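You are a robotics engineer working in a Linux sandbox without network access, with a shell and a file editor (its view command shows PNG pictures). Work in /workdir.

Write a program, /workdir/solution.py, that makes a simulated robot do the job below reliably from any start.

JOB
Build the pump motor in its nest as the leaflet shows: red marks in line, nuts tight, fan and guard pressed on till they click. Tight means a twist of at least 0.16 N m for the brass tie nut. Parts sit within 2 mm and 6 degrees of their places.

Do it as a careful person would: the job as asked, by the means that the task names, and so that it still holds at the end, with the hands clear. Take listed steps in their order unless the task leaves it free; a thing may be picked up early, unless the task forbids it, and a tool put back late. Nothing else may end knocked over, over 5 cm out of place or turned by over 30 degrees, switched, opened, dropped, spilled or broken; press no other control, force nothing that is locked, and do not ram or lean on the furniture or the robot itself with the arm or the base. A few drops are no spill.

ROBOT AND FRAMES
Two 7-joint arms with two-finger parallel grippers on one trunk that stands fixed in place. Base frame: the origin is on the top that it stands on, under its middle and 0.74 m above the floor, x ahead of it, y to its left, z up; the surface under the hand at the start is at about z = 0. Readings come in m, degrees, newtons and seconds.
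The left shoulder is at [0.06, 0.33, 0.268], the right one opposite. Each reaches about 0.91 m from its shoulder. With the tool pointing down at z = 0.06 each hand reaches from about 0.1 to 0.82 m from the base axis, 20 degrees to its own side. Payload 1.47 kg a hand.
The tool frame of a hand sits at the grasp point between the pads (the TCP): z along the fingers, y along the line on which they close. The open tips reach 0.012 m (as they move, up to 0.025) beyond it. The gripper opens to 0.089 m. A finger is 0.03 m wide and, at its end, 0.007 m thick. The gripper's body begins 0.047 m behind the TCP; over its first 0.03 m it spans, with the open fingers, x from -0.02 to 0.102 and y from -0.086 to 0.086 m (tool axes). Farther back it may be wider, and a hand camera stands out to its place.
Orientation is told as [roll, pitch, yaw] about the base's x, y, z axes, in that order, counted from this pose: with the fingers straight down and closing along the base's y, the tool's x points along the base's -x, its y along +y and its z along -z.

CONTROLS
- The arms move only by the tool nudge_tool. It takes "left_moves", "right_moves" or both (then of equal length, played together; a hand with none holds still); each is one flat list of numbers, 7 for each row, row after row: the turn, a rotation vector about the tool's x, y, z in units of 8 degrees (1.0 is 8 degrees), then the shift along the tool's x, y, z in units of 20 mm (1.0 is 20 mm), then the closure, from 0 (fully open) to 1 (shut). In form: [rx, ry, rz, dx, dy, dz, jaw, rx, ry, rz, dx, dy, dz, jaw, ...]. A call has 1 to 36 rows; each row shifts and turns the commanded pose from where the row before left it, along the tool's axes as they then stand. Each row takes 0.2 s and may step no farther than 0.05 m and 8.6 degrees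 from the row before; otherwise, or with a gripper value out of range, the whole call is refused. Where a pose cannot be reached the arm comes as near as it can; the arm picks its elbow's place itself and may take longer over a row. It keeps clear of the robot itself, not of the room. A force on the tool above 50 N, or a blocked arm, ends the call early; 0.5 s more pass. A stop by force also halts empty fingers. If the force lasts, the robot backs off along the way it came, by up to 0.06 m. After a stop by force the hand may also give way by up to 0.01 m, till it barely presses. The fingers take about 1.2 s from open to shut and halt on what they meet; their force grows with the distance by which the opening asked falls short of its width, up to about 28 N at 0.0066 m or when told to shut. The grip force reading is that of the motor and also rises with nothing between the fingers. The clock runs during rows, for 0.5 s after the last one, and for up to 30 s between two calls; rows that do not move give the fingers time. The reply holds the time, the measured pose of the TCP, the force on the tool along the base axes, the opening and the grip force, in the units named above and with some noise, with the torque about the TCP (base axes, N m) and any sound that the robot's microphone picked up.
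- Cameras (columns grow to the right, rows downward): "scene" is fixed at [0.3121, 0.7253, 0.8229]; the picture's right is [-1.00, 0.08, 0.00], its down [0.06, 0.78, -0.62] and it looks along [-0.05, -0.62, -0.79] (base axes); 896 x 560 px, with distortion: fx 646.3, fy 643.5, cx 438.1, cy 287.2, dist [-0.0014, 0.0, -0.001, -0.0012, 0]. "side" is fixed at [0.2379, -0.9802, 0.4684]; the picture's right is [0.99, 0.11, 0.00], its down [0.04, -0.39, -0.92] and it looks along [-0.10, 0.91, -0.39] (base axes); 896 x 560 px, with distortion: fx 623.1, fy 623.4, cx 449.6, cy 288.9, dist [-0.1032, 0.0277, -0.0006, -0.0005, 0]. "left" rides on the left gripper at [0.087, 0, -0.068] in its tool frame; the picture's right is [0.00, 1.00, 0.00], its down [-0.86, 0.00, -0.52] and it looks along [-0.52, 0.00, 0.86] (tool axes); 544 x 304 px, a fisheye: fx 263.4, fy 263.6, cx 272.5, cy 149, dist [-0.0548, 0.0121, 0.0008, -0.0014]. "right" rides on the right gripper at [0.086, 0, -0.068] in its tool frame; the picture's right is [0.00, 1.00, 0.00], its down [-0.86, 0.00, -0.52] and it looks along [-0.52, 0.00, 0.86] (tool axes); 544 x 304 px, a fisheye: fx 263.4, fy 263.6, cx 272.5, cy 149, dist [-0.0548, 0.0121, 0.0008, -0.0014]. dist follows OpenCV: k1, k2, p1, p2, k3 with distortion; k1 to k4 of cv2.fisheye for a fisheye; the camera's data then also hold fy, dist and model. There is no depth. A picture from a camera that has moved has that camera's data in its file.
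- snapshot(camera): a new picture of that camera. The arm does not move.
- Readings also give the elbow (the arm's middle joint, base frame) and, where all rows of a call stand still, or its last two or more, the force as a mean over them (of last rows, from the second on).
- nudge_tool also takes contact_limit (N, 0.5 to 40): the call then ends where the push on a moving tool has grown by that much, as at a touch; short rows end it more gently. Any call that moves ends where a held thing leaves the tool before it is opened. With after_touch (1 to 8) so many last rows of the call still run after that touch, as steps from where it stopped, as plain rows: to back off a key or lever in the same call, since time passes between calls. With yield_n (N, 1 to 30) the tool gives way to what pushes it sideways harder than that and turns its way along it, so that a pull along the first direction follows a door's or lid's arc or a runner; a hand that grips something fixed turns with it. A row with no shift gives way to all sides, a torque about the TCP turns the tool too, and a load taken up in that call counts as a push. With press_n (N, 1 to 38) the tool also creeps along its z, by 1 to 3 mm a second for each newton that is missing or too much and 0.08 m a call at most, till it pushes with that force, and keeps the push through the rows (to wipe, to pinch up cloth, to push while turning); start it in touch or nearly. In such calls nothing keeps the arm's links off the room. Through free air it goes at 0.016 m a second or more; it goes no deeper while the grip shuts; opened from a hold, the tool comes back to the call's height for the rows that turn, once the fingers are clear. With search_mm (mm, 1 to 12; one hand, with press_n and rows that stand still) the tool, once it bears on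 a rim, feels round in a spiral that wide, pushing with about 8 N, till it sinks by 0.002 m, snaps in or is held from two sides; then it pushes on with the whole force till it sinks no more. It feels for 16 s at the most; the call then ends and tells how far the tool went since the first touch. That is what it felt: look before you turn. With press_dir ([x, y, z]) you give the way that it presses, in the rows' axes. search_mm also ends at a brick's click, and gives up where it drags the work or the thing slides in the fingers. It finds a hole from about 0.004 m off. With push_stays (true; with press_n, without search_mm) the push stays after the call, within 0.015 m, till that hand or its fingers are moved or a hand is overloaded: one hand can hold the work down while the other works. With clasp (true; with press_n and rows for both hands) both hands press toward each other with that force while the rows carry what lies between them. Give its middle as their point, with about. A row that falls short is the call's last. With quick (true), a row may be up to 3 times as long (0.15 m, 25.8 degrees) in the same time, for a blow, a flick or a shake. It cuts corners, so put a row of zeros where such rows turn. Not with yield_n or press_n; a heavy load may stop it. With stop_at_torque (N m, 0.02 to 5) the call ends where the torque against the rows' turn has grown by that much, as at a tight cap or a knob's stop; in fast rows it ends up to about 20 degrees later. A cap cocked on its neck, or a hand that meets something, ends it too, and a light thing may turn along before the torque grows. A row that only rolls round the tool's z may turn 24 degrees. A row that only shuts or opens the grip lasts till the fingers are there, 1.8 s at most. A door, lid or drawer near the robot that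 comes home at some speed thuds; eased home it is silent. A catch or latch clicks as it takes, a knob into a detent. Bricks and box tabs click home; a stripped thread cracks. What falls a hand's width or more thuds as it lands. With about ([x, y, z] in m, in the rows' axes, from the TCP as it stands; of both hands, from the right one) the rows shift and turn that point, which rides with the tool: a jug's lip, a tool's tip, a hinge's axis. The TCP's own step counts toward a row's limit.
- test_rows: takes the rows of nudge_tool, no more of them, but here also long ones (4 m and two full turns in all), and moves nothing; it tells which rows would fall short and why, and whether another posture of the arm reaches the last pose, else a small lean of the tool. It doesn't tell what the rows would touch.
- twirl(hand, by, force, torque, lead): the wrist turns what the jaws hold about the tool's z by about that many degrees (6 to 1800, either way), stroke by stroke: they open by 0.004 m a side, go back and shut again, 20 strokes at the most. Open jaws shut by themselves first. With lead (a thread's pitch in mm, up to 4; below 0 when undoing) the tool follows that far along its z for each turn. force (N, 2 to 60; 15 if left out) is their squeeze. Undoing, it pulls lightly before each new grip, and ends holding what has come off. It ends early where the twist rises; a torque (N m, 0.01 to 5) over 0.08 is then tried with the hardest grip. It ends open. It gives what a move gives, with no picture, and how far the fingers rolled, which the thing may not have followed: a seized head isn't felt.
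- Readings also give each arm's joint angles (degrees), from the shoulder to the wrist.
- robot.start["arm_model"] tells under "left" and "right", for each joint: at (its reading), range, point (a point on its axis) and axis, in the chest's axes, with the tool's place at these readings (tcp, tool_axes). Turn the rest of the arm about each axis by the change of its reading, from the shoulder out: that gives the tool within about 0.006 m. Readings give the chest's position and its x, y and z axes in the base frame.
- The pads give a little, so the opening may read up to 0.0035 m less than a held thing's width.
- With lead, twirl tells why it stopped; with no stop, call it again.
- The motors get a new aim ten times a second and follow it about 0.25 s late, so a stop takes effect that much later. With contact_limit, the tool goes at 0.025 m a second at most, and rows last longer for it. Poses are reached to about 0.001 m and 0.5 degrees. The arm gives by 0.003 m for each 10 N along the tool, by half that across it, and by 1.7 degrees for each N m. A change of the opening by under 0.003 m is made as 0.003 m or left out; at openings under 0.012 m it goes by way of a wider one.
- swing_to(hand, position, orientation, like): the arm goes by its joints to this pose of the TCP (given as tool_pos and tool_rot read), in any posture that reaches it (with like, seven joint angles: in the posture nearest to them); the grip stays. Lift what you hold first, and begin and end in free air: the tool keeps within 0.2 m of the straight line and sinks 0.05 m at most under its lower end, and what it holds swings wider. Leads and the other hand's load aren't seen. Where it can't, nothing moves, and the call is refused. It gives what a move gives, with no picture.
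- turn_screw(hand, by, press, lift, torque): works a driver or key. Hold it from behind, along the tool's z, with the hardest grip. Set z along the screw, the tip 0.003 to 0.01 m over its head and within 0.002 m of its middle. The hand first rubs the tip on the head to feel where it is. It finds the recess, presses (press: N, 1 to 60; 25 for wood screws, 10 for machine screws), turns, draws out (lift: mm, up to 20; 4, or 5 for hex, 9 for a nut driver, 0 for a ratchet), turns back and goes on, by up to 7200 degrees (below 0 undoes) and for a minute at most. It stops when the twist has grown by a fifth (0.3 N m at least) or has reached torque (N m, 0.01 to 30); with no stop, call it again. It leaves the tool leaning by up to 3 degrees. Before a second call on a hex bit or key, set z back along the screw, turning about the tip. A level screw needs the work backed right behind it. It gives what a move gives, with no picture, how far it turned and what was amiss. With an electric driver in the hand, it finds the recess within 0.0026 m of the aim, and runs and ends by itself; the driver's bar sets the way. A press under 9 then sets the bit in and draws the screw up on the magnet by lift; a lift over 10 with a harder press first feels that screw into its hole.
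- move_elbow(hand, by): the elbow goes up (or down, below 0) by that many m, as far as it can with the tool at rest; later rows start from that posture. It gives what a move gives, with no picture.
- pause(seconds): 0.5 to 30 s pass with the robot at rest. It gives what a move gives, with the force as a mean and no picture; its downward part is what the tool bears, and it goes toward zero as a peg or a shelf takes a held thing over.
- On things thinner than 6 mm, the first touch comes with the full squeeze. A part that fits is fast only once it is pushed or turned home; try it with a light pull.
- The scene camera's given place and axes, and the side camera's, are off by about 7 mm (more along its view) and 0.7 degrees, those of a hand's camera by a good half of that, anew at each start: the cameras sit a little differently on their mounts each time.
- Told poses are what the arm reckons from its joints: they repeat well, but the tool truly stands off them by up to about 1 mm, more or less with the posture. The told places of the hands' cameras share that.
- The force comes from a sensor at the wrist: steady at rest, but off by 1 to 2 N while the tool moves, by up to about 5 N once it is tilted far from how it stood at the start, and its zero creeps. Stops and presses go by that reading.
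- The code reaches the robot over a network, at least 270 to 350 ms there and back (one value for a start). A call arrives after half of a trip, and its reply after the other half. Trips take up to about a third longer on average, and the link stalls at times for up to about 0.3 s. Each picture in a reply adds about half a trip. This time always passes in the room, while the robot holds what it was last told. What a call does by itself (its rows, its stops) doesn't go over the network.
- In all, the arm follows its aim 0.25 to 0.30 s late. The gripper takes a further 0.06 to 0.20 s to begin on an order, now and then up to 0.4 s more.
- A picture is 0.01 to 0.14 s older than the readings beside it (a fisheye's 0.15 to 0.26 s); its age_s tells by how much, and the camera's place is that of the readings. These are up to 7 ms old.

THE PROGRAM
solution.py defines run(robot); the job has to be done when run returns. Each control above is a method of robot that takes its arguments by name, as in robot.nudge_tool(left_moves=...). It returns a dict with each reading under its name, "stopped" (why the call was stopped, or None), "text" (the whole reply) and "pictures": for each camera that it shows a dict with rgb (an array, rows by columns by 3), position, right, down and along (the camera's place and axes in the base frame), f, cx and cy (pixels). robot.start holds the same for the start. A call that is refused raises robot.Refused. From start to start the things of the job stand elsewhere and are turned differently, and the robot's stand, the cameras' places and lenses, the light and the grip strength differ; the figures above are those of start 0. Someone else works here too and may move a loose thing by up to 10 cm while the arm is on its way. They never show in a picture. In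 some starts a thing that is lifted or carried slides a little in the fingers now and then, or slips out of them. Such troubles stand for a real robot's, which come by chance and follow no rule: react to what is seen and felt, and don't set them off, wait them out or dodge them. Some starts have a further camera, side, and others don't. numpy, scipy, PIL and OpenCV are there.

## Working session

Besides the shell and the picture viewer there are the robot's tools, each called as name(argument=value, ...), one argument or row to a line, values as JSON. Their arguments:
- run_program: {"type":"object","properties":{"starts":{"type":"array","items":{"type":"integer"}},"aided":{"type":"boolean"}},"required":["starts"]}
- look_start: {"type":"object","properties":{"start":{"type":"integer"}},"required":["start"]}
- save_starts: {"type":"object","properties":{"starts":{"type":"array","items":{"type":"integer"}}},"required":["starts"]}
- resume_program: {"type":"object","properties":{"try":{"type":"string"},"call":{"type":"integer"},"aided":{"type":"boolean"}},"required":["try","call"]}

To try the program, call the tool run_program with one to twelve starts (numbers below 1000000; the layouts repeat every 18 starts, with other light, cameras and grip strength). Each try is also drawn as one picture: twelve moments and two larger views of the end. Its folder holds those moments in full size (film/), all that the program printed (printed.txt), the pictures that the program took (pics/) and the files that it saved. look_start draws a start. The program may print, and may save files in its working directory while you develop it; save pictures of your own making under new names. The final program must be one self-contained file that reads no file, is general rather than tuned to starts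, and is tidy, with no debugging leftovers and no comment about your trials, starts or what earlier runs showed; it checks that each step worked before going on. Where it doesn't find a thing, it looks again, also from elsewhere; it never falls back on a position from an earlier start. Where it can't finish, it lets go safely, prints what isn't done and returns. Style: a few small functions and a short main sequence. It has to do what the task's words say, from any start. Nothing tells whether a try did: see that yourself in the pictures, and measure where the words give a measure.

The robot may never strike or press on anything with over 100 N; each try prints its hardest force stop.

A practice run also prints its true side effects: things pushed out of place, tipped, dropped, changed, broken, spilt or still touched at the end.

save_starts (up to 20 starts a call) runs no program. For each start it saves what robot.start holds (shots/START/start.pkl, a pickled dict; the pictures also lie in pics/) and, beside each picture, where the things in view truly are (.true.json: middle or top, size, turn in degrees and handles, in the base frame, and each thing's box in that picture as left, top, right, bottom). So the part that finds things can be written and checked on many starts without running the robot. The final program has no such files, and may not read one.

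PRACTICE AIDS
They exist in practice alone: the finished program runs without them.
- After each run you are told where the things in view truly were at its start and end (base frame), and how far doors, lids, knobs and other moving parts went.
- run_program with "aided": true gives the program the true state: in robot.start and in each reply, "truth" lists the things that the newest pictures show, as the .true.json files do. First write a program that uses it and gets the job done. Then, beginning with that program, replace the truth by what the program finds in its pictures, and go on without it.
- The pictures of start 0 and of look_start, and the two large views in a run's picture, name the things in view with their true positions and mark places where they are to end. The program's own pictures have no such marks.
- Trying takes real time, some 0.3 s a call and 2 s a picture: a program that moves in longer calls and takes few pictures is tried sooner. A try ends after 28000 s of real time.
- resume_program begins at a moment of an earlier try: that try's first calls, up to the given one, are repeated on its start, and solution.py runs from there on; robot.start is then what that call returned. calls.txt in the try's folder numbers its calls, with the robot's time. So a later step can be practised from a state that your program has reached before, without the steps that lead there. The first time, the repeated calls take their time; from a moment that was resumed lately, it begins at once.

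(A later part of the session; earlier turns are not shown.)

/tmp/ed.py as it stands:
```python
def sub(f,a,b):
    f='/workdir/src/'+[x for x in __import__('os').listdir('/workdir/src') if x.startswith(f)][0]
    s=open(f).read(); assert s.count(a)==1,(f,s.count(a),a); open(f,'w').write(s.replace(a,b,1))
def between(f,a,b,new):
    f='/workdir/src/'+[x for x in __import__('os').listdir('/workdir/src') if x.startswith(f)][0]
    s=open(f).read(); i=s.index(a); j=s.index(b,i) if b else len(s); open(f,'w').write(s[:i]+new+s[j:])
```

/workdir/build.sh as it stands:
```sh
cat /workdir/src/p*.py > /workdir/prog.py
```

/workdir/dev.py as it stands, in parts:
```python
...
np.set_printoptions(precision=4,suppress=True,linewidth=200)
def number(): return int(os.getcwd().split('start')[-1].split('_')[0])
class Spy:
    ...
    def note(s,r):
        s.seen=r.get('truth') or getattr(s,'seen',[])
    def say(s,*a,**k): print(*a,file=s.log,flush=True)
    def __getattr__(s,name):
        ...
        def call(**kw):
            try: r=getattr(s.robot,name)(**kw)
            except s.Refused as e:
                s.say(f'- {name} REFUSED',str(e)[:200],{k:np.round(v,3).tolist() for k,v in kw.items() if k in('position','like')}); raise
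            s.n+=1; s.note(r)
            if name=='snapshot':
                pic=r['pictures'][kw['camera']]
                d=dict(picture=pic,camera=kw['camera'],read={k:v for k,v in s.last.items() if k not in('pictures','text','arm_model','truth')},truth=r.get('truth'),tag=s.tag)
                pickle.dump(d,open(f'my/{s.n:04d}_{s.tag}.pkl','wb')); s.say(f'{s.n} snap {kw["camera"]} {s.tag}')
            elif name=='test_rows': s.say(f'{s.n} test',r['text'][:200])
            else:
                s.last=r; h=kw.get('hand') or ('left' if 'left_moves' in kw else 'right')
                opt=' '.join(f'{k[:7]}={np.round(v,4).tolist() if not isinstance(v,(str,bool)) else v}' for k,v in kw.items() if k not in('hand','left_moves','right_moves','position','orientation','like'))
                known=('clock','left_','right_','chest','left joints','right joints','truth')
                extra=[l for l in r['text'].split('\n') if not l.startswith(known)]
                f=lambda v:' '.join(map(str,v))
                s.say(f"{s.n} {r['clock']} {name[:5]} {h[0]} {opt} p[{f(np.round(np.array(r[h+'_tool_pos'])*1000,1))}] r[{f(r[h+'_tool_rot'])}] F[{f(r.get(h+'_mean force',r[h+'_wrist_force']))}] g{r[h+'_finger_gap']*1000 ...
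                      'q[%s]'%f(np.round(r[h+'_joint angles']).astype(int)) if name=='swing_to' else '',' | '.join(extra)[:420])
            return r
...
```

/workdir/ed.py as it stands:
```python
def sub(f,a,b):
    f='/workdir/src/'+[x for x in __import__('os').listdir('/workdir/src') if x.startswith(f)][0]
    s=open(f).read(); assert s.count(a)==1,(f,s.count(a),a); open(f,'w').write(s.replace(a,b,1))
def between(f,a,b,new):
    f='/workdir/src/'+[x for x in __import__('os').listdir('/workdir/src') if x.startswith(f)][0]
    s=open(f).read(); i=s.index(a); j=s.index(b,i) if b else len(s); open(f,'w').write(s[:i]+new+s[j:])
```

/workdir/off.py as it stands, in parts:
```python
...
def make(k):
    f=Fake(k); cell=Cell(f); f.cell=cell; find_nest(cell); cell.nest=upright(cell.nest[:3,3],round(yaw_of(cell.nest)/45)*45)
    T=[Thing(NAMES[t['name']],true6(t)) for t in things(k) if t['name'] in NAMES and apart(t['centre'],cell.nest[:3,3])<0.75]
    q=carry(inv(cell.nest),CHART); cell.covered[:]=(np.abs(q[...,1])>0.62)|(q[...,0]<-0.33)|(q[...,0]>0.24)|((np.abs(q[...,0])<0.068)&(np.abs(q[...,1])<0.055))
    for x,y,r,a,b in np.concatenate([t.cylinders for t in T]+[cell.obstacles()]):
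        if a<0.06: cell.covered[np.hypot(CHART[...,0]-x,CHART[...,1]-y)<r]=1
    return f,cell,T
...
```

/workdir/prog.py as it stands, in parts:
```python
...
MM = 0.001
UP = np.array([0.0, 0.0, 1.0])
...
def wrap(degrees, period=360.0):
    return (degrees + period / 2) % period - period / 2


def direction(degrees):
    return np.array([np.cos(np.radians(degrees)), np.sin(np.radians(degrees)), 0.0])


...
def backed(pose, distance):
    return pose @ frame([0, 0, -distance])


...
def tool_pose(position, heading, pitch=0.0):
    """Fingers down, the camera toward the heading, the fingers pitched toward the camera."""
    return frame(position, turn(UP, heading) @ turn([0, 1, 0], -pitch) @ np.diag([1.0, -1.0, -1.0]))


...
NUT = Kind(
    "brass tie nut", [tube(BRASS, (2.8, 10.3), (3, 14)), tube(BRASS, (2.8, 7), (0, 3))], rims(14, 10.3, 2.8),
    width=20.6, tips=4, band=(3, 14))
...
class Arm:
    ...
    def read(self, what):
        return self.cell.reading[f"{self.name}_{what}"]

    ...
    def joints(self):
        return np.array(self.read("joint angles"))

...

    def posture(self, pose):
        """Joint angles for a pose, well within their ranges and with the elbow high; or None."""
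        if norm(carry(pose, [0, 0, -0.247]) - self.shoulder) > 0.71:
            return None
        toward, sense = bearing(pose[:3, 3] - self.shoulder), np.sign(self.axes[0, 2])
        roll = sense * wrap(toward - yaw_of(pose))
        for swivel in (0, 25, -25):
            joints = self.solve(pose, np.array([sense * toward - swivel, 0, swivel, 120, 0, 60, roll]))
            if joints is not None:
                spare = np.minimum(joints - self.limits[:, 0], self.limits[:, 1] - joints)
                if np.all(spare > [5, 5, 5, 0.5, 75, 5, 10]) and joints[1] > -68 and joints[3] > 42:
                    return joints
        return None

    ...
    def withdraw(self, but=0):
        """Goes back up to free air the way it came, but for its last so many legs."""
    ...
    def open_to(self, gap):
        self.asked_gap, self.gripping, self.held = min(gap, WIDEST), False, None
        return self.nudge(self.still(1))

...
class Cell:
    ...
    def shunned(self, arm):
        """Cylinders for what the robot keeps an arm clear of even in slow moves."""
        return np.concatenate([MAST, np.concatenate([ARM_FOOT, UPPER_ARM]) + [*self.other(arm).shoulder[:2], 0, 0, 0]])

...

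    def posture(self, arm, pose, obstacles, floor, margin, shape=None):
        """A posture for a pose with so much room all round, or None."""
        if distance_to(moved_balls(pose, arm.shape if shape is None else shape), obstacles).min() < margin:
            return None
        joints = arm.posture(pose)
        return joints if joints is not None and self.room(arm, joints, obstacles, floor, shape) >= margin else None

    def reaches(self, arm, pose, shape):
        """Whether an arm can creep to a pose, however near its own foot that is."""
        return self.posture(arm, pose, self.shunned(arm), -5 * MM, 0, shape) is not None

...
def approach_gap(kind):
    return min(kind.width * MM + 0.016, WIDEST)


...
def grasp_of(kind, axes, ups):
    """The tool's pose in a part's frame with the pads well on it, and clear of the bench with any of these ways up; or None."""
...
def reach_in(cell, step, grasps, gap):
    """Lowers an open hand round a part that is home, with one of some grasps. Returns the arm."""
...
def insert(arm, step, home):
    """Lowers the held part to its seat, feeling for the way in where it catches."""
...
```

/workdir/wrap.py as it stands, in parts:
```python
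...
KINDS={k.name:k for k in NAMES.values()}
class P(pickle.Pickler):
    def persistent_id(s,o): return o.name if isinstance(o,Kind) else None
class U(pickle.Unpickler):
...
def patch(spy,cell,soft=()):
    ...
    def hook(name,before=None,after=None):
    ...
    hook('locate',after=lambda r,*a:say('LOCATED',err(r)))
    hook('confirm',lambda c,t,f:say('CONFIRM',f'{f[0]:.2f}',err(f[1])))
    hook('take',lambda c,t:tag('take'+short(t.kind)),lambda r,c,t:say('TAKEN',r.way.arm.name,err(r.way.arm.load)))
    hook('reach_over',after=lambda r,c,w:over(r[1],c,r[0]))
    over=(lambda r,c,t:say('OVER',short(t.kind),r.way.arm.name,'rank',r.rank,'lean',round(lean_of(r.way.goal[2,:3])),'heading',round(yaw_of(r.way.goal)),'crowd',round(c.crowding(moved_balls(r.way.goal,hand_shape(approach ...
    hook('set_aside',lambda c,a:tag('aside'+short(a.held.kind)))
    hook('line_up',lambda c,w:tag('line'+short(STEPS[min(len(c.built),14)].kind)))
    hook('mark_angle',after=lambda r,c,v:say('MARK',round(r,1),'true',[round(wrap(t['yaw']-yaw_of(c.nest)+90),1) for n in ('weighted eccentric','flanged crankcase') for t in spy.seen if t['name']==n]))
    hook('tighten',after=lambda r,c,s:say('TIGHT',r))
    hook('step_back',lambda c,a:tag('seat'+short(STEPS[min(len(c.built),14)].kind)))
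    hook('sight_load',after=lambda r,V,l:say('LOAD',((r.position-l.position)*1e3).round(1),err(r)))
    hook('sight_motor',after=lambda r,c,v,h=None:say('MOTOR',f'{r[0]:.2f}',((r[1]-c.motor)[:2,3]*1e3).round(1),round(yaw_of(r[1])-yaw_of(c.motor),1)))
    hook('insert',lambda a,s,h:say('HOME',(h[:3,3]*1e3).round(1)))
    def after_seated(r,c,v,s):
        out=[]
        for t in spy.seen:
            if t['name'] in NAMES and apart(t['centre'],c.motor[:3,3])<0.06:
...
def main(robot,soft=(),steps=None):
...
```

```bash
cd /workdir; python - <<'E'
from ed import *
sub('p4','''    def posture(self, pose):
        """Joint angles for a pose, well within their ranges and with the elbow high; or None."""''','''    def posture(self, pose, cramped=False):
        """Joint angles for a pose, well within their ranges and, unless it may be cramped, with the elbow high; or None."""''')
sub('p4','for swivel in (0, 25, -25):','for swivel in (0, 25, -25) + (50, -50, 75, -75) * cramped:')
sub('p4','and joints[1] > -68 and joints[3] > 42','and (cramped or joints[1] > -68) and joints[3] > 42')
sub('p5','''    def posture(self, arm, pose, obstacles, floor, margin, shape=None):''','''    def posture(self, arm, pose, obstacles, floor, margin, shape=None, cramped=False):''')
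sub('p5','''        joints = arm.posture(pose)
        return joints if joints is not None and self.room''','''        joints = arm.posture(pose, cramped)
        return joints if joints is not None and self.room''')
sub('p5','return self.posture(arm, pose, self.shunned(arm), -5 * MM, 0, shape) is not None','return self.posture(arm, pose, self.shunned(arm), -5 * MM, 0, shape, cramped=True) is not None')
E
sh build.sh; cat > /tmp/d15c.py <<'E'
import sys; sys.path.insert(0,'/workdir')
from off import *
f,cell,T=make(15); arm=cell.arms[1]
for z in (0.005,0.05,0.082,0.15,0.2):
  o=[]
  for r in (0.22,0.2,0.18,0.17,0.156,0.14,0.13):
    pose=backed(tool_pose(arm.shoulder*[1,1,0]+r*direction(47)+z*UP,47),0.025)
    j=arm.posture(pose,True)
    o.append(None if j is None else j.round().astype(int)[[1,2,3,4]].tolist())
  print(z,o)
E
python /tmp/d15c.py; OMP_NUM_THREADS=1 python off.py | cut -c1-330
```

```text
0.005 [[-23, 0, 179, 0], [-36, 50, 180, 50], None, None, None, None, None]
0.05 [[-38, 0, 177, 0], [-47, 25, 180, 25], None, None, None, None, None]
0.082 [[-45, 0, 174, 0], [-53, 0, 178, 0], [-65, 25, 180, 25], [-85, 50, 178, 50], [-93, 50, 180, 50], None, None]
0.15 [[-53, 0, 166, 0], [-59, 0, 169, 0], [-66, 0, 171, 0], [-70, 0, 172, 0], [-75, 0, 173, 0], [-82, 0, 175, 0], [-86, 0, 175, 0]]
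0.2 [[-54, 0, 159, 0], [-60, 0, 161, 0], [-66, 0, 163, 0], [-69, 0, 164, 0], [-73, 0, 165, 0], [-78, 0, 166, 0], [-81, 0, 166, 0]]
0 9s {'swing': 140, 'nudge': 305} || bad14 | shi:l bea:l sta:l rot:l spa:l*1/-20s40 spa:l cra:r nut:l nut:l*1/-30b25s40 nut:l bea:rs40 ecc:r bea:rs40 rod:rs80 col:r fan:r gua:l*1/-10s40 gua:l
1 7s {'swing': 108, 'nudge': 276} |X| bad3 | shi:r bea:r sta:r rot:r*1/-20s40 rot:r spa:rs40 cra:rs40 nut:r nut:r bea:r ecc:r bea:r rod:r col:r fan:l gua:l
2 8s {'swing': 121, 'nudge': 302} || bad8 bea:l*1/-20s40 cra:l | shi:l bea:l sta:l rot:l*1/0 rot:l spa:l cra:l nut:l nut:l bea:l ecc:l bea:l rod:l col:r fan:l gua:l
3 10s {'swing': 133, 'nudge': 318} X|| bad10 | shi:l bea:l sta:l rot:l spa:l cra:r nut:l nut:l*1/-30s40 nut:l bea:l ecc:l*1/-20s40 ecc:l bea:l*1/-10s40 bea:l rod:l*1/10b9s40 rod:r col:l fan:l gua:l
4 11s {'swing': 172, 'nudge': 313} || bad8 ecc:l*1/-4 | shi:l bea:l sta:rs40 rot:l spa:l*1/-20b17s40 spa:l cra:r nut:r nut:r bea:l ecc:l bea:l rod:r col:r*1/-20s40 col:r fan:l gua:l*1/-10 gua:l
5 11s {'swing': 134, 'nudge': 279} || bad8 bea:l*1/-10 | shi:l bea:l sta:l rot:l spa:l cra:l nut:l nut:ls40 bea:l ecc:ls40 bea:l rod:l col:l fan:l gua:l
6 9s {'swing': 139, 'nudge': 302} || bad3 | shi:r bea:r sta:r rot:r spa:l cra:l*1/-5b4s40 cra:l nut:r nut:r bea:r ecc:r*1/-10s40 ecc:r bea:l*1/20b31s40 bea:l rod:r col:ls40 fan:l gua:l
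7 9s {'swing': 143, 'nudge': 299} || bad7 ecc:r*1/-36 | shi:l bea:l sta:l rot:l*1/10b9 rot:l spa:l cra:r nut:ls40 nut:r bea:r ecc:r bea:r rod:r col:r*1/-30s40 col:r fan:l gua:l
8 7s {'swing': 129, 'nudge': 290} || bad3 | shi:r*1/-10b9s40 shi:r bea:r sta:r rot:l spa:l cra:r nut:r nut:r*1/-20s40 nut:r bea:r ecc:r bea:l rod:r col:rs40 fan:rs40 gua:l
9 7s {'swing': 133, 'nudge': 286} |X| bad0 | shi:r bea:r*1/-20b31s40 bea:r sta:l rot:l spa:l cra:l nut:r nut:r bea:l*1/-10 bea:l ecc:l bea:l rod:r col:r fan:rs40 gua:r
10 10s {'swing': 138, 'nudge': 301} || bad8 | shi:r bea:r sta:l rot:l spa:r*1/-30s80 spa:r cra:r nut:r nut:r bea:l*1/20b31s40 bea:l ecc:r bea:rs80 rod:r col:r fan:l*1/-30s40 fan:l gua:r
11 11s {'swing': 150, 'nudge': 348} X|XX| bad19 | shi:l*1/-5 shi:l bea:r sta:l rot:l spa:l*1/-20 spa:l cra:l nut:l nut:l*1/-30s40 nut:l bea:l ecc:l*1/-10 ecc:l bea:l rod:l col:l fan:l gua:l*1/-10 gua:l
12 7s {'swing': 123, 'nudge': 287} |X| bad8 | shi:l bea:l sta:l*1/-20s40 sta:l rot:l spa:l cra:r*1/-5s40 cra:r nut:rs80 nut:r bea:r ecc:r bea:r rod:r col:r fan:r gua:r
13 13s {'swing': 140, 'nudge': 305} || bad7 nut:l*1/-20s40 | shi:l bea:l sta:l rot:l spa:l*1/-20s40 spa:l cra:l nut:l nut:l bea:l ecc:l bea:l*1/-40b32s120 bea:l rod:r col:l fan:l gua:l
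14 9s {'swing': 149, 'nudge': 312} X|X| bad16 | shi:l*1/-15s40 shi:l bea:l*1/-40b32 bea:l sta:l*1/-10 sta:l rot:l spa:l cra:l nut:rs40 nut:r bea:l ecc:l bea:l rod:rs40 col:r fan:rs40 gua:l
15 14s {'swing': 141, 'nudge': 361} XX|X| bad53 ecc:r*1/-20s40 | shi:r bea:r sta:r rot:r spa:r cra:r nut:r nut:r*1/-20s40 nut:r bea:r*1/-10s40 bea:r ecc:r bea:r rod:rs40 col:r*1/-10s40 col:r fan:rs120 gua:l*1/-20s40 gua:l
16 19s {'swing': 169, 'nudge': 327} || bad5 ecc:l*1/0 | shi:r bea:r sta:r*1/10b24s40 sta:r rot:r*1/10 rot:r spa:l*1/20b17s80 spa:l cra:r nut:r nut:r bea:r ecc:r bea:r rod:r col:r fan:r*1/-20s40 fan:r gua:ls80
17 8s {'swing': 126, 'nudge': 312} || bad8 | shi:r*1/-20b31 shi:r bea:r sta:r rot:r spa:r cra:r*1/-10s40 cra:r nut:r*1/-10s40 nut:r nut:r bea:r*1/20b31s40 bea:r ecc:r bea:r rod:r col:r fan:l gua:l
```

```bash
cd /workdir; nproc; free -g | head -2; df -h /workdir | tail -1; python - <<'E'
s=open('dev.py').read()
if 'CAP' not in s:
    s=s.replace("            s.n+=1; s.note(r)\n","            s.n+=1; s.note(r)\n            if r.get('clock',0)>CAP: s.say('CAPPED'); raise SystemExit\n").replace("def number()","CAP=2900\ndef number()")
    open('dev.py','w').write(s)
s=open('wrap.py').read()
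s=s.replace("""    hook('tighten',after=lambda r,c,s:say('TIGHT',r))""","""    def after_tight(r,c,s):
        say('TIGHT',r)
        if number() in VERIFY:
            arm=prog.reach_in(c,s,[grasp_of(NUT,tool_pose([0,0,0],0)[:3,:3],[])],approach_gap(NUT))
            say('VERIFY',c.call('twirl',hand=arm.name,by=90,force=15,torque=0.17,lead=1.0)['text'][-300:]); arm.open_to(arm.gap); arm.withdraw()
    hook('tighten',after=after_tight)""").replace("class P(","VERIFY=(72,80)\nclass P(")
open('wrap.py','w').write(s)
E
cat > solution.py <<'E'
import sys; sys.path.insert(0,'/workdir')
import wrap
def run(robot): wrap.main(robot,soft=('seated',))
E
python -c "import solution"
```

```text
2
               total        used        free      shared  buff/cache   available
Mem:               3           0           3           0           0           3
/dev/vda        252G  4.3G   77G   6% /
```

run_program(
  starts=[72,74,75,76,79,80,82,83,85,86,87,88],
  aided=true,
)

```text
start 72: the program ran to its end; ended at 1031 s after 622 calls; force stops 0; side effects: none; picture: runs/019_start72/film.png
truly, at the start (base frame, m): end shield middle [0.269, 0.192, 0.039], turned -180.0 degrees; black-sealed bearing middle [0.226, 0.32, 0.004], turned -42.0 degrees; black-sealed bearing middle [0.314, 0.334, 0.004], turned 141.0 degrees; small stator middle [0.408, 0.412, 0.023], turned -8.0 degrees; small rotor middle [0.349, 0.119, 0.053], turned 116.0 degrees; brass spacer middle [0.168, 0.384, 0.008], turned -127.0 degrees; flanged crankcase middle [0.106, 0.085, 0.023], turned -82.0 degrees; weighted eccentric middle [0.264, -0.411, 0.008], turned 167.0 degrees; red-sealed bearing middle [0.235, -0.261, 0.004], turned 129.0 degrees; piston rod middle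 [0.178, -0.459, 0.01], turned -143.0 degrees; blue collar middle [0.327, -0.168, 0.005], turned -54.0 degrees; brass tie nut middle [0.031, -0.24, 0.007], turned -6.0 degrees; brass tie nut middle [0.134, -0.105, 0.007], turned -85.0 degrees; white fan middle [0.38, -0.003, 0.007], turned -35.0 degrees; four-legged guard middle [0.116, 0.196, 0.033], turned 159.0 degrees; pump motor leaflet middle [0.595, 0.134, 0.133], turned -77.0 degrees
truly, at the end (base frame, m): end shield middle [0.255, 0.039, 0.049], turned -89.0 degrees; black-sealed bearing middle [0.226, 0.32, 0.004], turned -42.0 degrees; black-sealed bearing middle [0.255, 0.039, 0.025], turned 138.0 degrees; small stator middle [0.255, 0.039, 0.041], turned -22.0 degrees; small rotor middle [0.255, 0.039, 0.07], turned 87.0 degrees; brass spacer middle [0.255, 0.039, 0.064], turned 144.0 degrees; flanged crankcase middle [0.255, 0.048, 0.074], turned -89.0 degrees; weighted eccentric middle [0.264, -0.411, 0.008], turned 167.0 degrees; red-sealed bearing middle [0.235, -0.261, 0.004], turned 129.0 degrees; piston rod middle [0.178, -0.459, 0.01], turned -143.0 degrees; blue collar middle [0.327, -0.168, 0.005], turned -54.0 degrees; brass tie nut middle [0.031, -0.24, 0.007], turned -6.0 degrees; brass tie nut middle [0.134, -0.105, 0.007], turned -85.0 degrees; white fan middle [0.38, -0.003, 0.007], turned -35.0 degrees; four-legged guard middle [0.116, 0.196, 0.033], turned 159.0 degrees; electric cross screwdriver middle [0.261, -1.06, 0.159], turned -90.0 degrees
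Trying again: the black-sealed bearing is not where it was.
Trying again: the brass tie nut is not where it was.
Trying again: the brass tie nut is not where it was.
Trying again: the brass tie nut is not where it was.
Trying again: the brass tie nut is not where it was.
Trying again: the brass tie nut is not where it was.
Trying again: the brass tie nut is not where it was.
Trying again: the brass tie nut is not where it was.
Trying again: the brass tie nut is not where it was.
Trying again: the brass tie nut is not where it was.
Trying again: the brass tie nut is not where it was.
Trying again: the brass tie nut is not where it was.
Trying again: the brass tie nut is not where it was.
Trying again: the brass tie nut is not where it was.
Trying again: the brass tie nut is not where it was.
STOPPED the brass tie nut can't be handled 6

start 74: the program ran to its end; ended at 351 s after 183 calls; force stops 0; side effects: mo case is still touched; picture: runs/019_start74/film.png
truly, at the start (base frame, m): end shield middle [0.219, 0.424, 0.039], turned -44.0 degrees; black-sealed bearing middle [0.156, 0.274, 0.004], turned -114.0 degrees; black-sealed bearing middle [0.493, 0.315, 0.004], turned 54.0 degrees; small stator middle [0.366, 0.289, 0.023], turned -164.0 degrees; small rotor middle [0.448, 0.21, 0.057], turned -178.0 degrees; brass spacer middle [0.505, 0.516, 0.008], turned -146.0 degrees; flanged crankcase middle [0.199, 0.172, 0.023], turned -132.0 degrees; weighted eccentric middle [0.358, 0.056, 0.008], turned 92.0 degrees; red-sealed bearing middle [0.258, 0.074, 0.004], turned -129.0 degrees; piston rod middle [0.17, -0.053, 0.01], turned -81.0 degrees; blue collar middle [0.062, 0.086, 0.005], turned -173.0 degrees; brass tie nut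 middle [0.413, 0.116, 0.007], turned -59.0 degrees; brass tie nut middle [0.208, 0.009, 0.007], turned -165.0 degrees; white fan middle [0.712, 0.522, 0.007], turned -96.0 degrees; four-legged guard middle [0.382, 0.452, 0.033], turned 28.0 degrees; pump motor leaflet middle [0.543, 0.011, 0.133], turned -131.0 degrees
truly, at the end (base frame, m): end shield middle [0.219, 0.424, 0.039], turned -44.0 degrees; black-sealed bearing middle [0.279, 0.009, 0.004], turned -50.0 degrees; black-sealed bearing middle [0.493, 0.315, 0.004], turned 54.0 degrees; small stator middle [0.366, 0.289, 0.023], turned -164.0 degrees; small rotor middle [0.448, 0.21, 0.057], turned -178.0 degrees; brass spacer middle [0.505, 0.516, 0.008], turned -146.0 degrees; flanged crankcase middle [0.199, 0.173, 0.155], turned -132.0 degrees; weighted eccentric middle [0.358, 0.056, 0.008], turned 92.0 degrees; red-sealed bearing middle [0.258, 0.074, 0.004], turned -129.0 degrees; piston rod middle [0.17, -0.053, 0.01], turned -81.0 degrees; blue collar middle [0.062, 0.086, 0.005], turned -173.0 degrees; brass tie nut middle [0.413, 0.116, 0.007], turned -59.0 degrees; brass tie nut middle [0.208, 0.009, 0.007], turned -165.0 degrees; white fan middle [0.712, 0.522, 0.007], turned -96.0 degrees; four-legged guard middle [0.382, 0.452, 0.033], turned 28.0 degrees; pump motor leaflet middle [0.543, 0.011, 0.133], turned -131.0 degrees
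STOPPED there is no bare spot for the crankcase 0
The hands are not clear: there is no bare spot for the crankcase.

start 75: the program ran to its end; ended at 899 s after 496 calls; force stops 0; side effects: none; picture: runs/019_start75/film.png
truly, at the start (base frame, m): end shield middle [0.368, 0.327, 0.039], turned -176.0 degrees; black-sealed bearing middle [0.376, 0.145, 0.004], turned 99.0 degrees; black-sealed bearing middle [0.655, 0.389, 0.004], turned -173.0 degrees; small stator middle [0.737, 0.464, 0.023], turned 129.0 degrees; small rotor middle [0.446, 0.113, 0.053], turned -39.0 degrees; brass spacer middle [0.464, 0.379, 0.008], turned -27.0 degrees; flanged crankcase middle [0.163, 0.048, 0.023], turned 159.0 degrees; weighted eccentric middle [0.084, 0.207, 0.008], turned -139.0 degrees; red-sealed bearing middle [-0.037, 0.19, 0.004], turned 101.0 degrees; piston rod middle [0.084, -0.15, 0.012], turned -61.0 degrees; blue collar middle [0.121, -0.055, 0.005], turned 106.0 degrees; brass tie nut middle [0.146, 0.359, 0.007], turned 14.0 degrees; brass tie nut middle [0.026, 0.144, 0.007], turned 150.0 degrees; white fan middle [0.419, 0.591, 0.007], turned 99.0 degrees; four-legged guard middle [0.532, 0.427, 0.033], turned -45.0 degrees; pump motor leaflet middle [0.473, -0.058, 0.133], turned -134.0 degrees
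truly, at the end (base frame, m): end shield middle [0.279, 0.202, 0.049], turned -134.0 degrees; black-sealed bearing middle [0.376, 0.145, 0.004], turned 99.0 degrees; black-sealed bearing middle [0.279, 0.202, 0.025], turned 131.0 degrees; small stator middle [0.279, 0.202, 0.041], turned 42.0 degrees; small rotor middle [0.279, 0.202, 0.07], turned -31.0 degrees; brass spacer middle [0.279, 0.202, 0.064], turned -48.0 degrees; flanged crankcase middle [0.285, 0.209, 0.074], turned -134.0 degrees; weighted eccentric middle [0.084, 0.207, 0.008], turned -139.0 degrees; red-sealed bearing middle [-0.037, 0.19, 0.004], turned 101.0 degrees; piston rod middle [0.084, -0.15, 0.012], turned -61.0 degrees; blue collar middle [0.121, -0.055, 0.005], turned 106.0 degrees; brass tie nut middle [0.146, 0.359, 0.007], turned 14.0 degrees; brass tie nut middle [0.31, 0.172, 0.086], turned -45.0 degrees; white fan middle [0.419, 0.591, 0.007], turned 99.0 degrees; four-legged guard middle [0.532, 0.427, 0.033], turned -45.0 degrees; pump motor leaflet middle [0.473, -0.058, 0.133], turned -134.0 degrees
Trying again: the stator slid in the fingers.
STOPPED no hand can get at the brass tie nut 7

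start 76: the program ran to its end; ended at 1908 s after 926 calls; force stops 0; side effects: none; picture: runs/019_start76/film.png
truly, at the start (base frame, m): end shield middle [0.341, 0.565, 0.039], turned -8.0 degrees; black-sealed bearing middle [0.24, 0.511, 0.004], turned 180.0 degrees; black-sealed bearing middle [0.293, 0.157, 0.004], turned -78.0 degrees; small stator middle [0.235, 0.314, 0.023], turned -102.0 degrees; small rotor middle [0.308, 0.34, 0.053], turned -55.0 degrees; brass spacer middle [0.033, 0.429, 0.008], turned -3.0 degrees; flanged crankcase middle [0.051, -0.126, 0.023], turned 153.0 degrees; weighted eccentric middle [0.189, 0.026, 0.015], turned -120.0 degrees; red-sealed bearing middle [0.317, -0.029, 0.004], turned -120.0 degrees; piston rod middle [0.265, -0.302, 0.011], turned 10.0 degrees; blue collar middle [0.182, -0.329, 0.005], turned 11.0 degrees; brass tie nut middle [0.203, 0.218, 0.007], turned -10.0 degrees; brass tie nut middle [0.092, 0.077, 0.007], turned -152.0 degrees; white fan middle [0.325, 0.452, 0.007], turned 69.0 degrees; four-legged guard middle [0.012, 0.179, 0.033], turned -53.0 degrees; pump motor leaflet middle [0.539, 0.096, 0.133], turned -74.0 degrees
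truly, at the end (base frame, m): end shield middle [0.205, 0.089, 0.049], turned -91.0 degrees; black-sealed bearing middle [0.205, 0.089, 0.025], turned 132.0 degrees; black-sealed bearing middle [0.205, 0.089, 0.076], turned -62.0 degrees; small stator middle [0.205, 0.09, 0.041], turned -57.0 degrees; small rotor middle [0.205, 0.09, 0.07], turned -113.0 degrees; flanged crankcase middle [0.205, 0.098, 0.074], turned -92.0 degrees; weighted eccentric middle [0.205, 0.085, 0.088], turned -92.0 degrees; red-sealed bearing middle [0.205, 0.093, 0.092], turned -93.0 degrees; piston rod middle [0.206, 0.112, 0.092], turned -92.0 degrees; blue collar middle [0.205, 0.09, 0.101], turned 87.0 degrees; brass tie nut middle [0.161, 0.09, 0.085], turned 57.0 degrees; brass tie nut middle [0.249, 0.088, 0.085], turned 173.0 degrees; white fan middle [0.205, 0.09, 0.113], turned -18.0 degrees; four-legged guard middle [0.205, 0.089, 0.107], turned -3.0 degrees; electric cross screwdriver middle [0.211, -1.01, 0.159], turned -90.0 degrees; way bar (green end pushed in: it drives in; red: o middle [0.215, -1.01, 0.108], slid to -0.005 (shut -0.005, open 0.005)
truly, parts that move: way bar (green end pushed in: it drives in; red: o slides from -5 (shut) to 5 (open) mm: -5 at the start, -5 to -5 on the way, -5 at the end
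Trying again: the fingers didn't close on the piston rod.
Trying again: the fingers didn't close on the piston rod.
Trying again: the fingers didn't close on the piston rod.
Trying again: the piston rod is not where it was.
built

start 79: the program ran to its end; ended at 1917 s after 1017 calls; force stops 0; side effects: none; picture: runs/019_start79/film.png
truly, at the start (base frame, m): end shield middle [0.478, 0.266, 0.039], turned 118.0 degrees; black-sealed bearing middle [0.207, -0.053, 0.004], turned -168.0 degrees; black-sealed bearing middle [0.254, 0.346, 0.004], turned 140.0 degrees; small stator middle [0.246, 0.166, 0.023], turned -140.0 degrees; small rotor middle [0.079, 0.039, 0.053], turned 126.0 degrees; brass spacer middle [0.032, 0.123, 0.008], turned 42.0 degrees; flanged crankcase middle [0.413, -0.295, 0.023], turned 34.0 degrees; weighted eccentric middle [0.289, -0.223, 0.015], turned 155.0 degrees; red-sealed bearing middle [0.394, -0.091, 0.004], turned -44.0 degrees; piston rod middle [0.277, -0.415, 0.01], turned -90.0 degrees; blue collar middle [0.152, -0.297, 0.005], turned 119.0 degrees; brass tie nut middle [0.485, -0.411, 0.007], turned -156.0 degrees; brass tie nut middle [0.157, -0.212, 0.007], turned 17.0 degrees; white fan middle [0.134, -0.089, 0.007], turned 27.0 degrees; four-legged guard middle [0.427, 0.043, 0.033], turned -37.0 degrees; pump motor leaflet middle [0.605, -0.13, 0.133], turned -91.0 degrees
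truly, at the end (base frame, m): end shield middle [0.255, -0.16, 0.049], turned 88.0 degrees; black-sealed bearing middle [0.255, -0.16, 0.076], turned 174.0 degrees; black-sealed bearing middle [0.254, -0.16, 0.025], turned 135.0 degrees; small stator middle [0.254, -0.16, 0.041], turned -95.0 degrees; small rotor middle [0.255, -0.16, 0.07], turned 156.0 degrees; brass spacer middle [0.255, -0.16, 0.064], turned 63.0 degrees; flanged crankcase middle [0.255, -0.151, 0.074], turned -92.0 degrees; weighted eccentric middle [0.255, -0.165, 0.088], turned -88.0 degrees; red-sealed bearing middle [0.255, -0.157, 0.092], turned -28.0 degrees; piston rod middle [0.256, -0.137, 0.092], turned -91.0 degrees; blue collar middle [0.255, -0.161, 0.101], turned 115.0 degrees; brass tie nut middle [0.299, -0.162, 0.085], turned 165.0 degrees; brass tie nut middle [0.211, -0.159, 0.085], turned 90.0 degrees; white fan middle [0.255, -0.16, 0.113], turned 41.0 degrees; four-legged guard middle [0.255, -0.16, 0.107], turned -89.0 degrees; silver outlet head middle [0.255, 0.74, 0.011], turned -90.0 degrees
Trying again: the fingers didn't close on the brass spacer.
Trying again: the brass spacer is not where it was.
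Trying again: the piston rod slid in the fingers.
built

start 80: the program ran to its end; ended at 1828 s after 884 calls; force stops 0; side effects: none; picture: runs/019_start80/film.png
truly, at the start (base frame, m): end shield middle [0.092, 0.183, 0.039], turned -161.0 degrees; black-sealed bearing middle [0.167, 0.019, 0.004], turned -26.0 degrees; black-sealed bearing middle [0.361, -0.175, 0.004], turned 166.0 degrees; small stator middle [0.298, 0.105, 0.023], turned -16.0 degrees; small rotor middle [0.365, 0.119, 0.053], turned -180.0 degrees; brass spacer middle [0.286, 0.191, 0.008], turned -171.0 degrees; flanged crankcase middle [0.092, -0.559, 0.023], turned -145.0 degrees; weighted eccentric middle [0.386, -0.408, 0.008], turned -108.0 degrees; red-sealed bearing middle [0.155, -0.068, 0.004], turned -161.0 degrees; piston rod middle [0.224, -0.609, 0.01], turned 99.0 degrees; blue collar middle [0.28, -0.351, 0.005], turned -21.0 degrees; brass tie nut middle [0.154, -0.272, 0.007], turned 87.0 degrees; brass tie nut middle [0.365, -0.219, 0.007], turned -176.0 degrees; white fan middle [0.227, 0.271, 0.007], turned 10.0 degrees; four-legged guard middle [0.369, 0.241, 0.033], turned 155.0 degrees; pump motor leaflet middle [0.585, -0.176, 0.133], turned -100.0 degrees
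truly, at the end (base frame, m): end shield middle [0.255, -0.16, 0.049], turned -91.0 degrees; black-sealed bearing middle [0.255, -0.16, 0.025], turned -103.0 degrees; black-sealed bearing middle [0.255, -0.16, 0.076], turned 178.0 degrees; small stator middle [0.255, -0.16, 0.041], turned -78.0 degrees; small rotor middle [0.255, -0.16, 0.07], turned 136.0 degrees; brass spacer middle [0.255, -0.16, 0.064], turned 147.0 degrees; flanged crankcase middle [0.256, -0.151, 0.074], turned -92.0 degrees; weighted eccentric middle [0.255, -0.164, 0.088], turned -92.0 degrees; red-sealed bearing middle [0.255, -0.157, 0.092], turned -132.0 degrees; piston rod middle [0.256, -0.137, 0.092], turned -91.0 degrees; blue collar middle [0.255, -0.16, 0.101], turned 20.0 degrees; brass tie nut middle [0.299, -0.161, 0.085], turned 9.0 degrees; brass tie nut middle [0.211, -0.159, 0.085], turned -113.0 degrees; white fan middle [0.255, -0.16, 0.113], turned -32.0 degrees; four-legged guard middle [0.256, -0.16, 0.107], turned 89.0 degrees; silver outlet head middle [0.255, 0.74, 0.011], turned -90.0 degrees
Trying again: the piston rod slid in the fingers.
built

start 82: the program ran to its end; ended at 722 s after 407 calls; force stops 0; side effects: none; picture: runs/019_start82/film.png
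truly, at the start (base frame, m): end shield middle [0.434, -0.189, 0.039], turned 153.0 degrees; black-sealed bearing middle [0.133, -0.208, 0.004], turned 122.0 degrees; black-sealed bearing middle [0.293, 0.006, 0.004], turned -105.0 degrees; small stator middle [0.1, -0.057, 0.023], turned 159.0 degrees; small rotor middle [0.21, -0.139, 0.053], turned 146.0 degrees; brass spacer middle [-0.043, -0.066, 0.008], turned 7.0 degrees; flanged crankcase middle [0.375, -0.332, 0.023], turned 53.0 degrees; weighted eccentric middle [0.286, -0.417, 0.008], turned 92.0 degrees; red-sealed bearing middle [0.243, -0.343, 0.004], turned 126.0 degrees; piston rod middle [0.533, -0.637, 0.01], turned 45.0 degrees; blue collar middle [0.478, -0.366, 0.005], turned 152.0 degrees; brass tie nut middle [0.508, -0.52, 0.007], turned 36.0 degrees; brass tie nut middle [0.717, -0.317, 0.007], turned 91.0 degrees; white fan middle [0.146, 0.265, 0.007], turned 172.0 degrees; four-legged guard middle [0.159, 0.09, 0.033], turned -33.0 degrees; pump motor leaflet middle [0.534, -0.003, 0.133], turned -54.0 degrees
truly, at the end (base frame, m): end shield middle [0.293, -0.217, 0.049], turned 135.0 degrees; black-sealed bearing middle [0.293, -0.217, 0.025], turned 54.0 degrees; black-sealed bearing middle [0.293, 0.006, 0.004], turned -105.0 degrees; small stator middle [0.293, -0.217, 0.041], turned 39.0 degrees; small rotor middle [0.293, -0.217, 0.07], turned 161.0 degrees; brass spacer middle [-0.043, -0.066, 0.008], turned 7.0 degrees; flanged crankcase middle [0.375, -0.332, 0.023], turned 53.0 degrees; weighted eccentric middle [0.286, -0.417, 0.008], turned 92.0 degrees; red-sealed bearing middle [0.243, -0.343, 0.004], turned 126.0 degrees; piston rod middle [0.533, -0.637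, 0.01], turned 45.0 degrees; blue collar middle [0.478, -0.366, 0.005], turned 152.0 degrees; brass tie nut middle [0.508, -0.52, 0.007], turned 36.0 degrees; brass tie nut middle [0.717, -0.317, 0.007], turned 91.0 degrees; white fan middle [0.146, 0.265, 0.007], turned 172.0 degrees; four-legged guard middle [0.159, 0.09, 0.033], turned -33.0 degrees; pump motor leaflet middle [0.534, -0.003, 0.133], turned -54.0 degrees
Trying again: the black-sealed bearing slipped out of the fingers.
Trying again: the brass spacer is not where it was.
Trying again: the brass spacer is not where it was.
Trying again: the brass spacer lies otherwise than it seemed.
STOPPED no hand can get at the brass spacer 4

start 83: the program ran to its end; ended at 962 s after 497 calls; force stops 0; side effects: none; picture: runs/019_start83/film.png
truly, at the start (base frame, m): end shield middle [0.0, 0.485, 0.039], turned -152.0 degrees; black-sealed bearing middle [0.306, 0.444, 0.004], turned 137.0 degrees; black-sealed bearing middle [0.043, 0.151, 0.004], turned -49.0 degrees; small stator middle [0.162, 0.511, 0.023], turned -160.0 degrees; small rotor middle [0.372, 0.386, 0.053], turned 160.0 degrees; brass spacer middle [-0.038, 0.241, 0.008], turned -90.0 degrees; flanged crankcase middle [0.347, 0.15, 0.023], turned 12.0 degrees; weighted eccentric middle [0.293, -0.215, 0.009], turned -123.0 degrees; red-sealed bearing middle [0.243, 0.067, 0.004], turned 160.0 degrees; piston rod middle [0.111, -0.095, 0.01], turned -132.0 degrees; blue collar middle [0.36, -0.083, 0.005], turned 159.0 degrees; brass tie nut middle [0.033, 0.243, 0.007], turned -141.0 degrees; brass tie nut middle [0.158, 0.037, 0.007], turned -139.0 degrees; white fan middle [0.292, 0.67, 0.007],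 turned -86.0 degrees; four-legged guard middle [0.214, 0.369, 0.033], turned 114.0 degrees; pump motor leaflet middle [0.542, 0.275, 0.133], turned -84.0 degrees
truly, at the end (base frame, m): end shield middle [0.204, 0.19, 0.049], turned 91.0 degrees; black-sealed bearing middle [0.306, 0.444, 0.004], turned 137.0 degrees; black-sealed bearing middle [0.204, 0.191, 0.025], turned -75.0 degrees; small stator middle [0.204, 0.191, 0.041], turned 140.0 degrees; small rotor middle [0.205, 0.191, 0.07], turned 101.0 degrees; brass spacer middle [0.205, 0.191, 0.064], turned 1.0 degrees; flanged crankcase middle [0.204, 0.2, 0.074], turned -88.0 degrees; weighted eccentric middle [0.293, -0.215, 0.009], turned -123.0 degrees; red-sealed bearing middle [0.243, 0.067, 0.004], turned 160.0 degrees; piston rod middle [0.111, -0.095, 0.01], turned -132.0 degrees; blue collar middle [0.36, -0.083, 0.005], turned 159.0 degrees; brass tie nut middle [0.033, 0.243, 0.007], turned -141.0 degrees; brass tie nut middle [0.158, 0.037, 0.007], turned -139.0 degrees; white fan middle [0.292, 0.67, 0.007], turned -86.0 degrees; four-legged guard middle [0.214, 0.369, 0.033], turned 114.0 degrees; electric cross screwdriver middle [0.211, -0.91, 0.159], turned -90.0 degrees
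STOPPED no hand can get at the brass tie nut 6

start 85: the program ran to its end; ended at 1675 s after 830 calls; force stops 0; side effects: none; picture: runs/019_start85/film.png
truly, at the start (base frame, m): end shield middle [0.531, 0.361, 0.039], turned -73.0 degrees; black-sealed bearing middle [0.321, 0.292, 0.004], turned -145.0 degrees; black-sealed bearing middle [0.256, 0.333, 0.004], turned -3.0 degrees; small stator middle [0.701, 0.292, 0.023], turned 75.0 degrees; small rotor middle [0.191, 0.052, 0.053], turned -80.0 degrees; brass spacer middle [0.17, 0.379, 0.008], turned 46.0 degrees; flanged crankcase middle [0.328, 0.053, 0.023], turned 152.0 degrees; weighted eccentric middle [-0.009, 0.121, 0.008], turned 148.0 degrees; red-sealed bearing middle [-0.095, -0.022, 0.004], turned 25.0 degrees; piston rod middle [0.18, 0.151, 0.01], turned -104.0 degrees; blue collar middle [0.143, -0.112, 0.005], turned -91.0 degrees; brass tie nut middle [0.404, 0.153, 0.007], turned 25.0 degrees; brass tie nut middle [0.162, 0.262, 0.007], turned 99.0 degrees; white fan middle [0.418, 0.396, 0.007], turned 136.0 degrees; four-legged guard middle [0.369, 0.51, 0.033], turned -108.0 degrees; pump motor leaflet middle [0.483, -0.056, 0.133], turned -130.0 degrees
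truly, at the end (base frame, m): end shield middle [0.279, 0.202, 0.049], turned -137.0 degrees; black-sealed bearing middle [0.28, 0.202, 0.076], turned 159.0 degrees; black-sealed bearing middle [0.279, 0.202, 0.025], turned -47.0 degrees; small stator middle [0.28, 0.202, 0.041], turned 44.0 degrees; small rotor middle [0.279, 0.202, 0.07], turned -50.0 degrees; brass spacer middle [0.279, 0.202, 0.064], turned -14.0 degrees; flanged crankcase middle [0.286, 0.208, 0.074], turned -137.0 degrees; weighted eccentric middle [0.277, 0.199, 0.088], turned -132.0 degrees; red-sealed bearing middle [0.281, 0.204, 0.092], turned -104.0 degrees; piston rod middle [0.296, 0.217, 0.092], turned -137.0 degrees; blue collar middle [0.28, 0.203, 0.101], turned -42.0 degrees; brass tie nut middle [0.249, 0.234, 0.085], turned 72.0 degrees; brass tie nut middle [0.309, 0.17, 0.085], turned -36.0 degrees; white fan middle [0.28, 0.202, 0.113], turned 91.0 degrees; four-legged guard middle [0.28, 0.202, 0.107], turned -137.0 degrees; pump motor leaflet middle [0.483, -0.056, 0.133], turned -130.0 degrees
built

start 86: the program ran to its end; ended at 507 s after 276 calls; force stops 0; side effects: none; picture: runs/019_start86/film.png
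truly, at the start (base frame, m): end shield middle [0.002, 0.45, 0.039], turned -175.0 degrees; black-sealed bearing middle [0.351, 0.201, 0.004], turned -95.0 degrees; black-sealed bearing middle [0.054, 0.251, 0.004], turned 15.0 degrees; small stator middle [0.2, 0.384, 0.023], turned 96.0 degrees; small rotor middle [0.202, 0.051, 0.053], turned 65.0 degrees; brass spacer middle [0.332, 0.519, 0.008], turned -68.0 degrees; flanged crankcase middle [0.075, -0.124, 0.023], turned 82.0 degrees; weighted eccentric middle [0.212, -0.092, 0.008], turned -25.0 degrees; red-sealed bearing middle [0.282, -0.005, 0.004], turned 56.0 degrees; piston rod middle [0.337, -0.281, 0.01], turned -142.0 degrees; blue collar middle [0.159, -0.011, 0.005], turned 136.0 degrees; brass tie nut middle [0.126, 0.097, 0.007], turned -100.0 degrees; brass tie nut middle [0.046, 0.179, 0.007], turned -132.0 degrees; white fan middle [0.234, 0.289, 0.007], turned 86.0 degrees; four-legged guard middle [0.195, 0.555, 0.033], turned -120.0 degrees; pump motor leaflet middle [0.506, 0.171, 0.133], turned -87.0 degrees
truly, at the end (base frame, m): end shield middle [0.205, 0.191, 0.049], turned 90.0 degrees; black-sealed bearing middle [0.351, 0.201, 0.004], turned -95.0 degrees; black-sealed bearing middle [0.054, 0.251, 0.004], turned 15.0 degrees; small stator middle [0.2, 0.384, 0.023], turned 96.0 degrees; small rotor middle [0.202, 0.051, 0.053], turned 65.0 degrees; brass spacer middle [0.332, 0.519, 0.008], turned -68.0 degrees; flanged crankcase middle [0.075, -0.124, 0.023], turned 82.0 degrees; weighted eccentric middle [0.212, -0.092, 0.008], turned -25.0 degrees; red-sealed bearing middle [0.282, -0.005, 0.004], turned 56.0 degrees; piston rod middle [0.337, -0.281, 0.01], turned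 -142.0 degrees; blue collar middle [0.159, -0.011, 0.005], turned 136.0 degrees; brass tie nut middle [0.126, 0.097, 0.007], turned -100.0 degrees; brass tie nut middle [0.34, -0.05, 0.007], turned 48.0 degrees; white fan middle [0.234, 0.289, 0.007], turned 86.0 degrees; four-legged guard middle [0.195, 0.555, 0.033], turned -120.0 degrees; electric cross screwdriver middle [0.211, -0.91, 0.159], turned -90.0 degrees
STOPPED no hand can get at the black-sealed bearing 1

start 87: the program ran to its end; ended at 2439 s after 1174 calls; force stops 0; side effects: none; picture: runs/019_start87/film.png
truly, at the start (base frame, m): end shield middle [0.189, -0.115, 0.039], turned 104.0 degrees; black-sealed bearing middle [0.019, -0.168, 0.004], turned -76.0 degrees; black-sealed bearing middle [0.273, 0.27, 0.004], turned 175.0 degrees; small stator middle [0.108, 0.065, 0.023], turned -4.0 degrees; small rotor middle [0.268, 0.137, 0.053], turned 98.0 degrees; brass spacer middle [0.233, 0.18, 0.008], turned 175.0 degrees; flanged crankcase middle [0.204, -0.556, 0.023], turned -103.0 degrees; weighted eccentric middle [0.174, -0.287, 0.008], turned -111.0 degrees; red-sealed bearing middle [0.356, -0.299, 0.004], turned -53.0 degrees; piston rod middle [0.281, -0.445, 0.01], turned -170.0 degrees; blue collar middle [0.197, -0.381, 0.005], turned -126.0 degrees; brass tie nut middle [-0.001, -0.414, 0.007], turned 170.0 degrees; brass tie nut middle [0.348, -0.526, 0.007], turned 165.0 degrees; white fan middle [-0.058, -0.166, 0.007], turned 140.0 degrees; four-legged guard middle [0.084, 0.221, 0.033], turned -147.0 degrees; pump motor leaflet middle [0.533, -0.264, 0.133], turned -84.0 degrees
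truly, at the end (base frame, m): end shield middle [0.204, -0.21, 0.049], turned 91.0 degrees; black-sealed bearing middle [0.204, -0.21, 0.025], turned 137.0 degrees; small stator middle [0.203, -0.21, 0.041], turned -91.0 degrees; small rotor middle [0.205, -0.21, 0.071], turned 89.0 degrees; brass spacer middle [0.205, -0.21, 0.065], turned 154.0 degrees; flanged crankcase middle [0.205, -0.201, 0.075], turned -89.0 degrees; weighted eccentric middle [0.206, -0.214, 0.089], turned -90.0 degrees; red-sealed bearing middle [0.206, -0.207, 0.093], turned -32.0 degrees; piston rod middle [0.206, -0.187, 0.093], turned -89.0 degrees; blue collar middle [0.206, -0.21, 0.102], turned -61.0 degrees; brass tie nut middle [0.248, -0.209, 0.084], turned 118.0 degrees; brass tie nut middle [0.16, -0.211, 0.089], turned 128.0 degrees; white fan middle [0.206, -0.209, 0.114], turned 61.0 degrees; four-legged guard middle [0.206, -0.209, 0.108], turned 92.0 degrees; silver outlet head middle [0.205, 0.69, 0.011], turned -90.0 degrees
Trying again: the black-sealed bearing is not where it was.
Trying again: the crankcase slipped out of the fingers.
Trying again: the brass tie nut lies otherwise than it seemed.
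Trying again: the brass tie nut lies otherwise than it seemed.
Trying again: the brass tie nut is not where it was.
Trying again: the right hand was held up on its way down.
Trying again: the brass tie nut lies otherwise than it seemed.
Trying again: the brass tie nut is not where it was.
Trying again: the brass tie nut stuck 7 mm short of its seat.
Trying again: the piston rod slid in the fingers.
built

start 88: the program ran to its end; ended at 1032 s after 584 calls; force stops 0; side effects: pressed on twin bench with the arm or base; picture: runs/019_start88/film.png
truly, at the start (base frame, m): end shield middle [0.17, 0.074, 0.039], turned 134.0 degrees; black-sealed bearing middle [0.382, -0.148, 0.004], turned -106.0 degrees; black-sealed bearing middle [0.028, -0.132, 0.004], turned -35.0 degrees; small stator middle [0.13, 0.193, 0.023], turned 79.0 degrees; small rotor middle [-0.089, -0.059, 0.053], turned 135.0 degrees; brass spacer middle [-0.085, 0.045, 0.008], turned 114.0 degrees; flanged crankcase middle [0.379, -0.426, 0.023], turned -56.0 degrees; weighted eccentric middle [0.44, -0.187, 0.018], turned -46.0 degrees; red-sealed bearing middle [0.312, -0.575, 0.004], turned 63.0 degrees; piston rod middle [0.587, -0.592, 0.01], turned 138.0 degrees; blue collar middle [0.333, -0.331, 0.005], turned 143.0 degrees; brass tie nut middle [0.425, -0.18, 0.007], turned 52.0 degrees; brass tie nut middle [0.503, -0.35, 0.007], turned -165.0 degrees; white fan middle [0.106, -0.214, 0.007], turned 172.0 degrees; four-legged guard middle [-0.023, 0.117, 0.033], turned 109.0 degrees; pump motor leaflet middle [0.508, -0.005, 0.133], turned -41.0 degrees
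truly, at the end (base frame, m): end shield middle [0.294, -0.216, 0.049], turned 135.0 degrees; black-sealed bearing middle [0.382, -0.148, 0.004], turned -106.0 degrees; black-sealed bearing middle [0.294, -0.216, 0.025], turned -49.0 degrees; small stator middle [0.293, -0.216, 0.041], turned 49.0 degrees; small rotor middle [0.294, -0.216, 0.07], turned 64.0 degrees; brass spacer middle [-0.085, 0.045, 0.008], turned 114.0 degrees; flanged crankcase middle [0.379, -0.426, 0.023], turned -56.0 degrees; weighted eccentric middle [0.361, -0.073, 0.008], turned -64.0 degrees; red-sealed bearing middle [0.312, -0.575, 0.004], turned 63.0 degrees; piston rod middle [0.587, -0.592, 0.01], turned 138.0 degrees; blue collar middle [0.333, -0.331, 0.005], turned 143.0 degrees; brass tie nut middle [0.425, -0.18, 0.007], turned 52.0 degrees; brass tie nut middle [0.503, -0.35, 0.007], turned -165.0 degrees; white fan middle [0.106, -0.214, 0.007], turned 172.0 degrees; four-legged guard middle [-0.023, 0.117, 0.033], turned 109.0 degrees; pump motor leaflet middle [0.508, -0.005, 0.133], turned -41.0 degrees
Trying again: the fingers didn't close on the stator.
Trying again: the brass spacer is not where it was.
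Trying again: the brass spacer is not where it was.
Trying again: the brass spacer is not where it was.
Trying again: the brass spacer is not where it was.
Trying again: the brass spacer is not where it was.
Trying again: the brass spacer is not where it was.
Trying again: the brass spacer is not where it was.
Trying again: the brass spacer is not where it was.
Trying again: the brass spacer is not where it was.
Trying again: the brass spacer is not where it was.
Trying again: the brass spacer is not where it was.
Trying again: the brass spacer is not where it was.
Trying again: the brass spacer is not where it was.
Trying again: the brass spacer is not where it was.
STOPPED the brass spacer can't be handled 4
```

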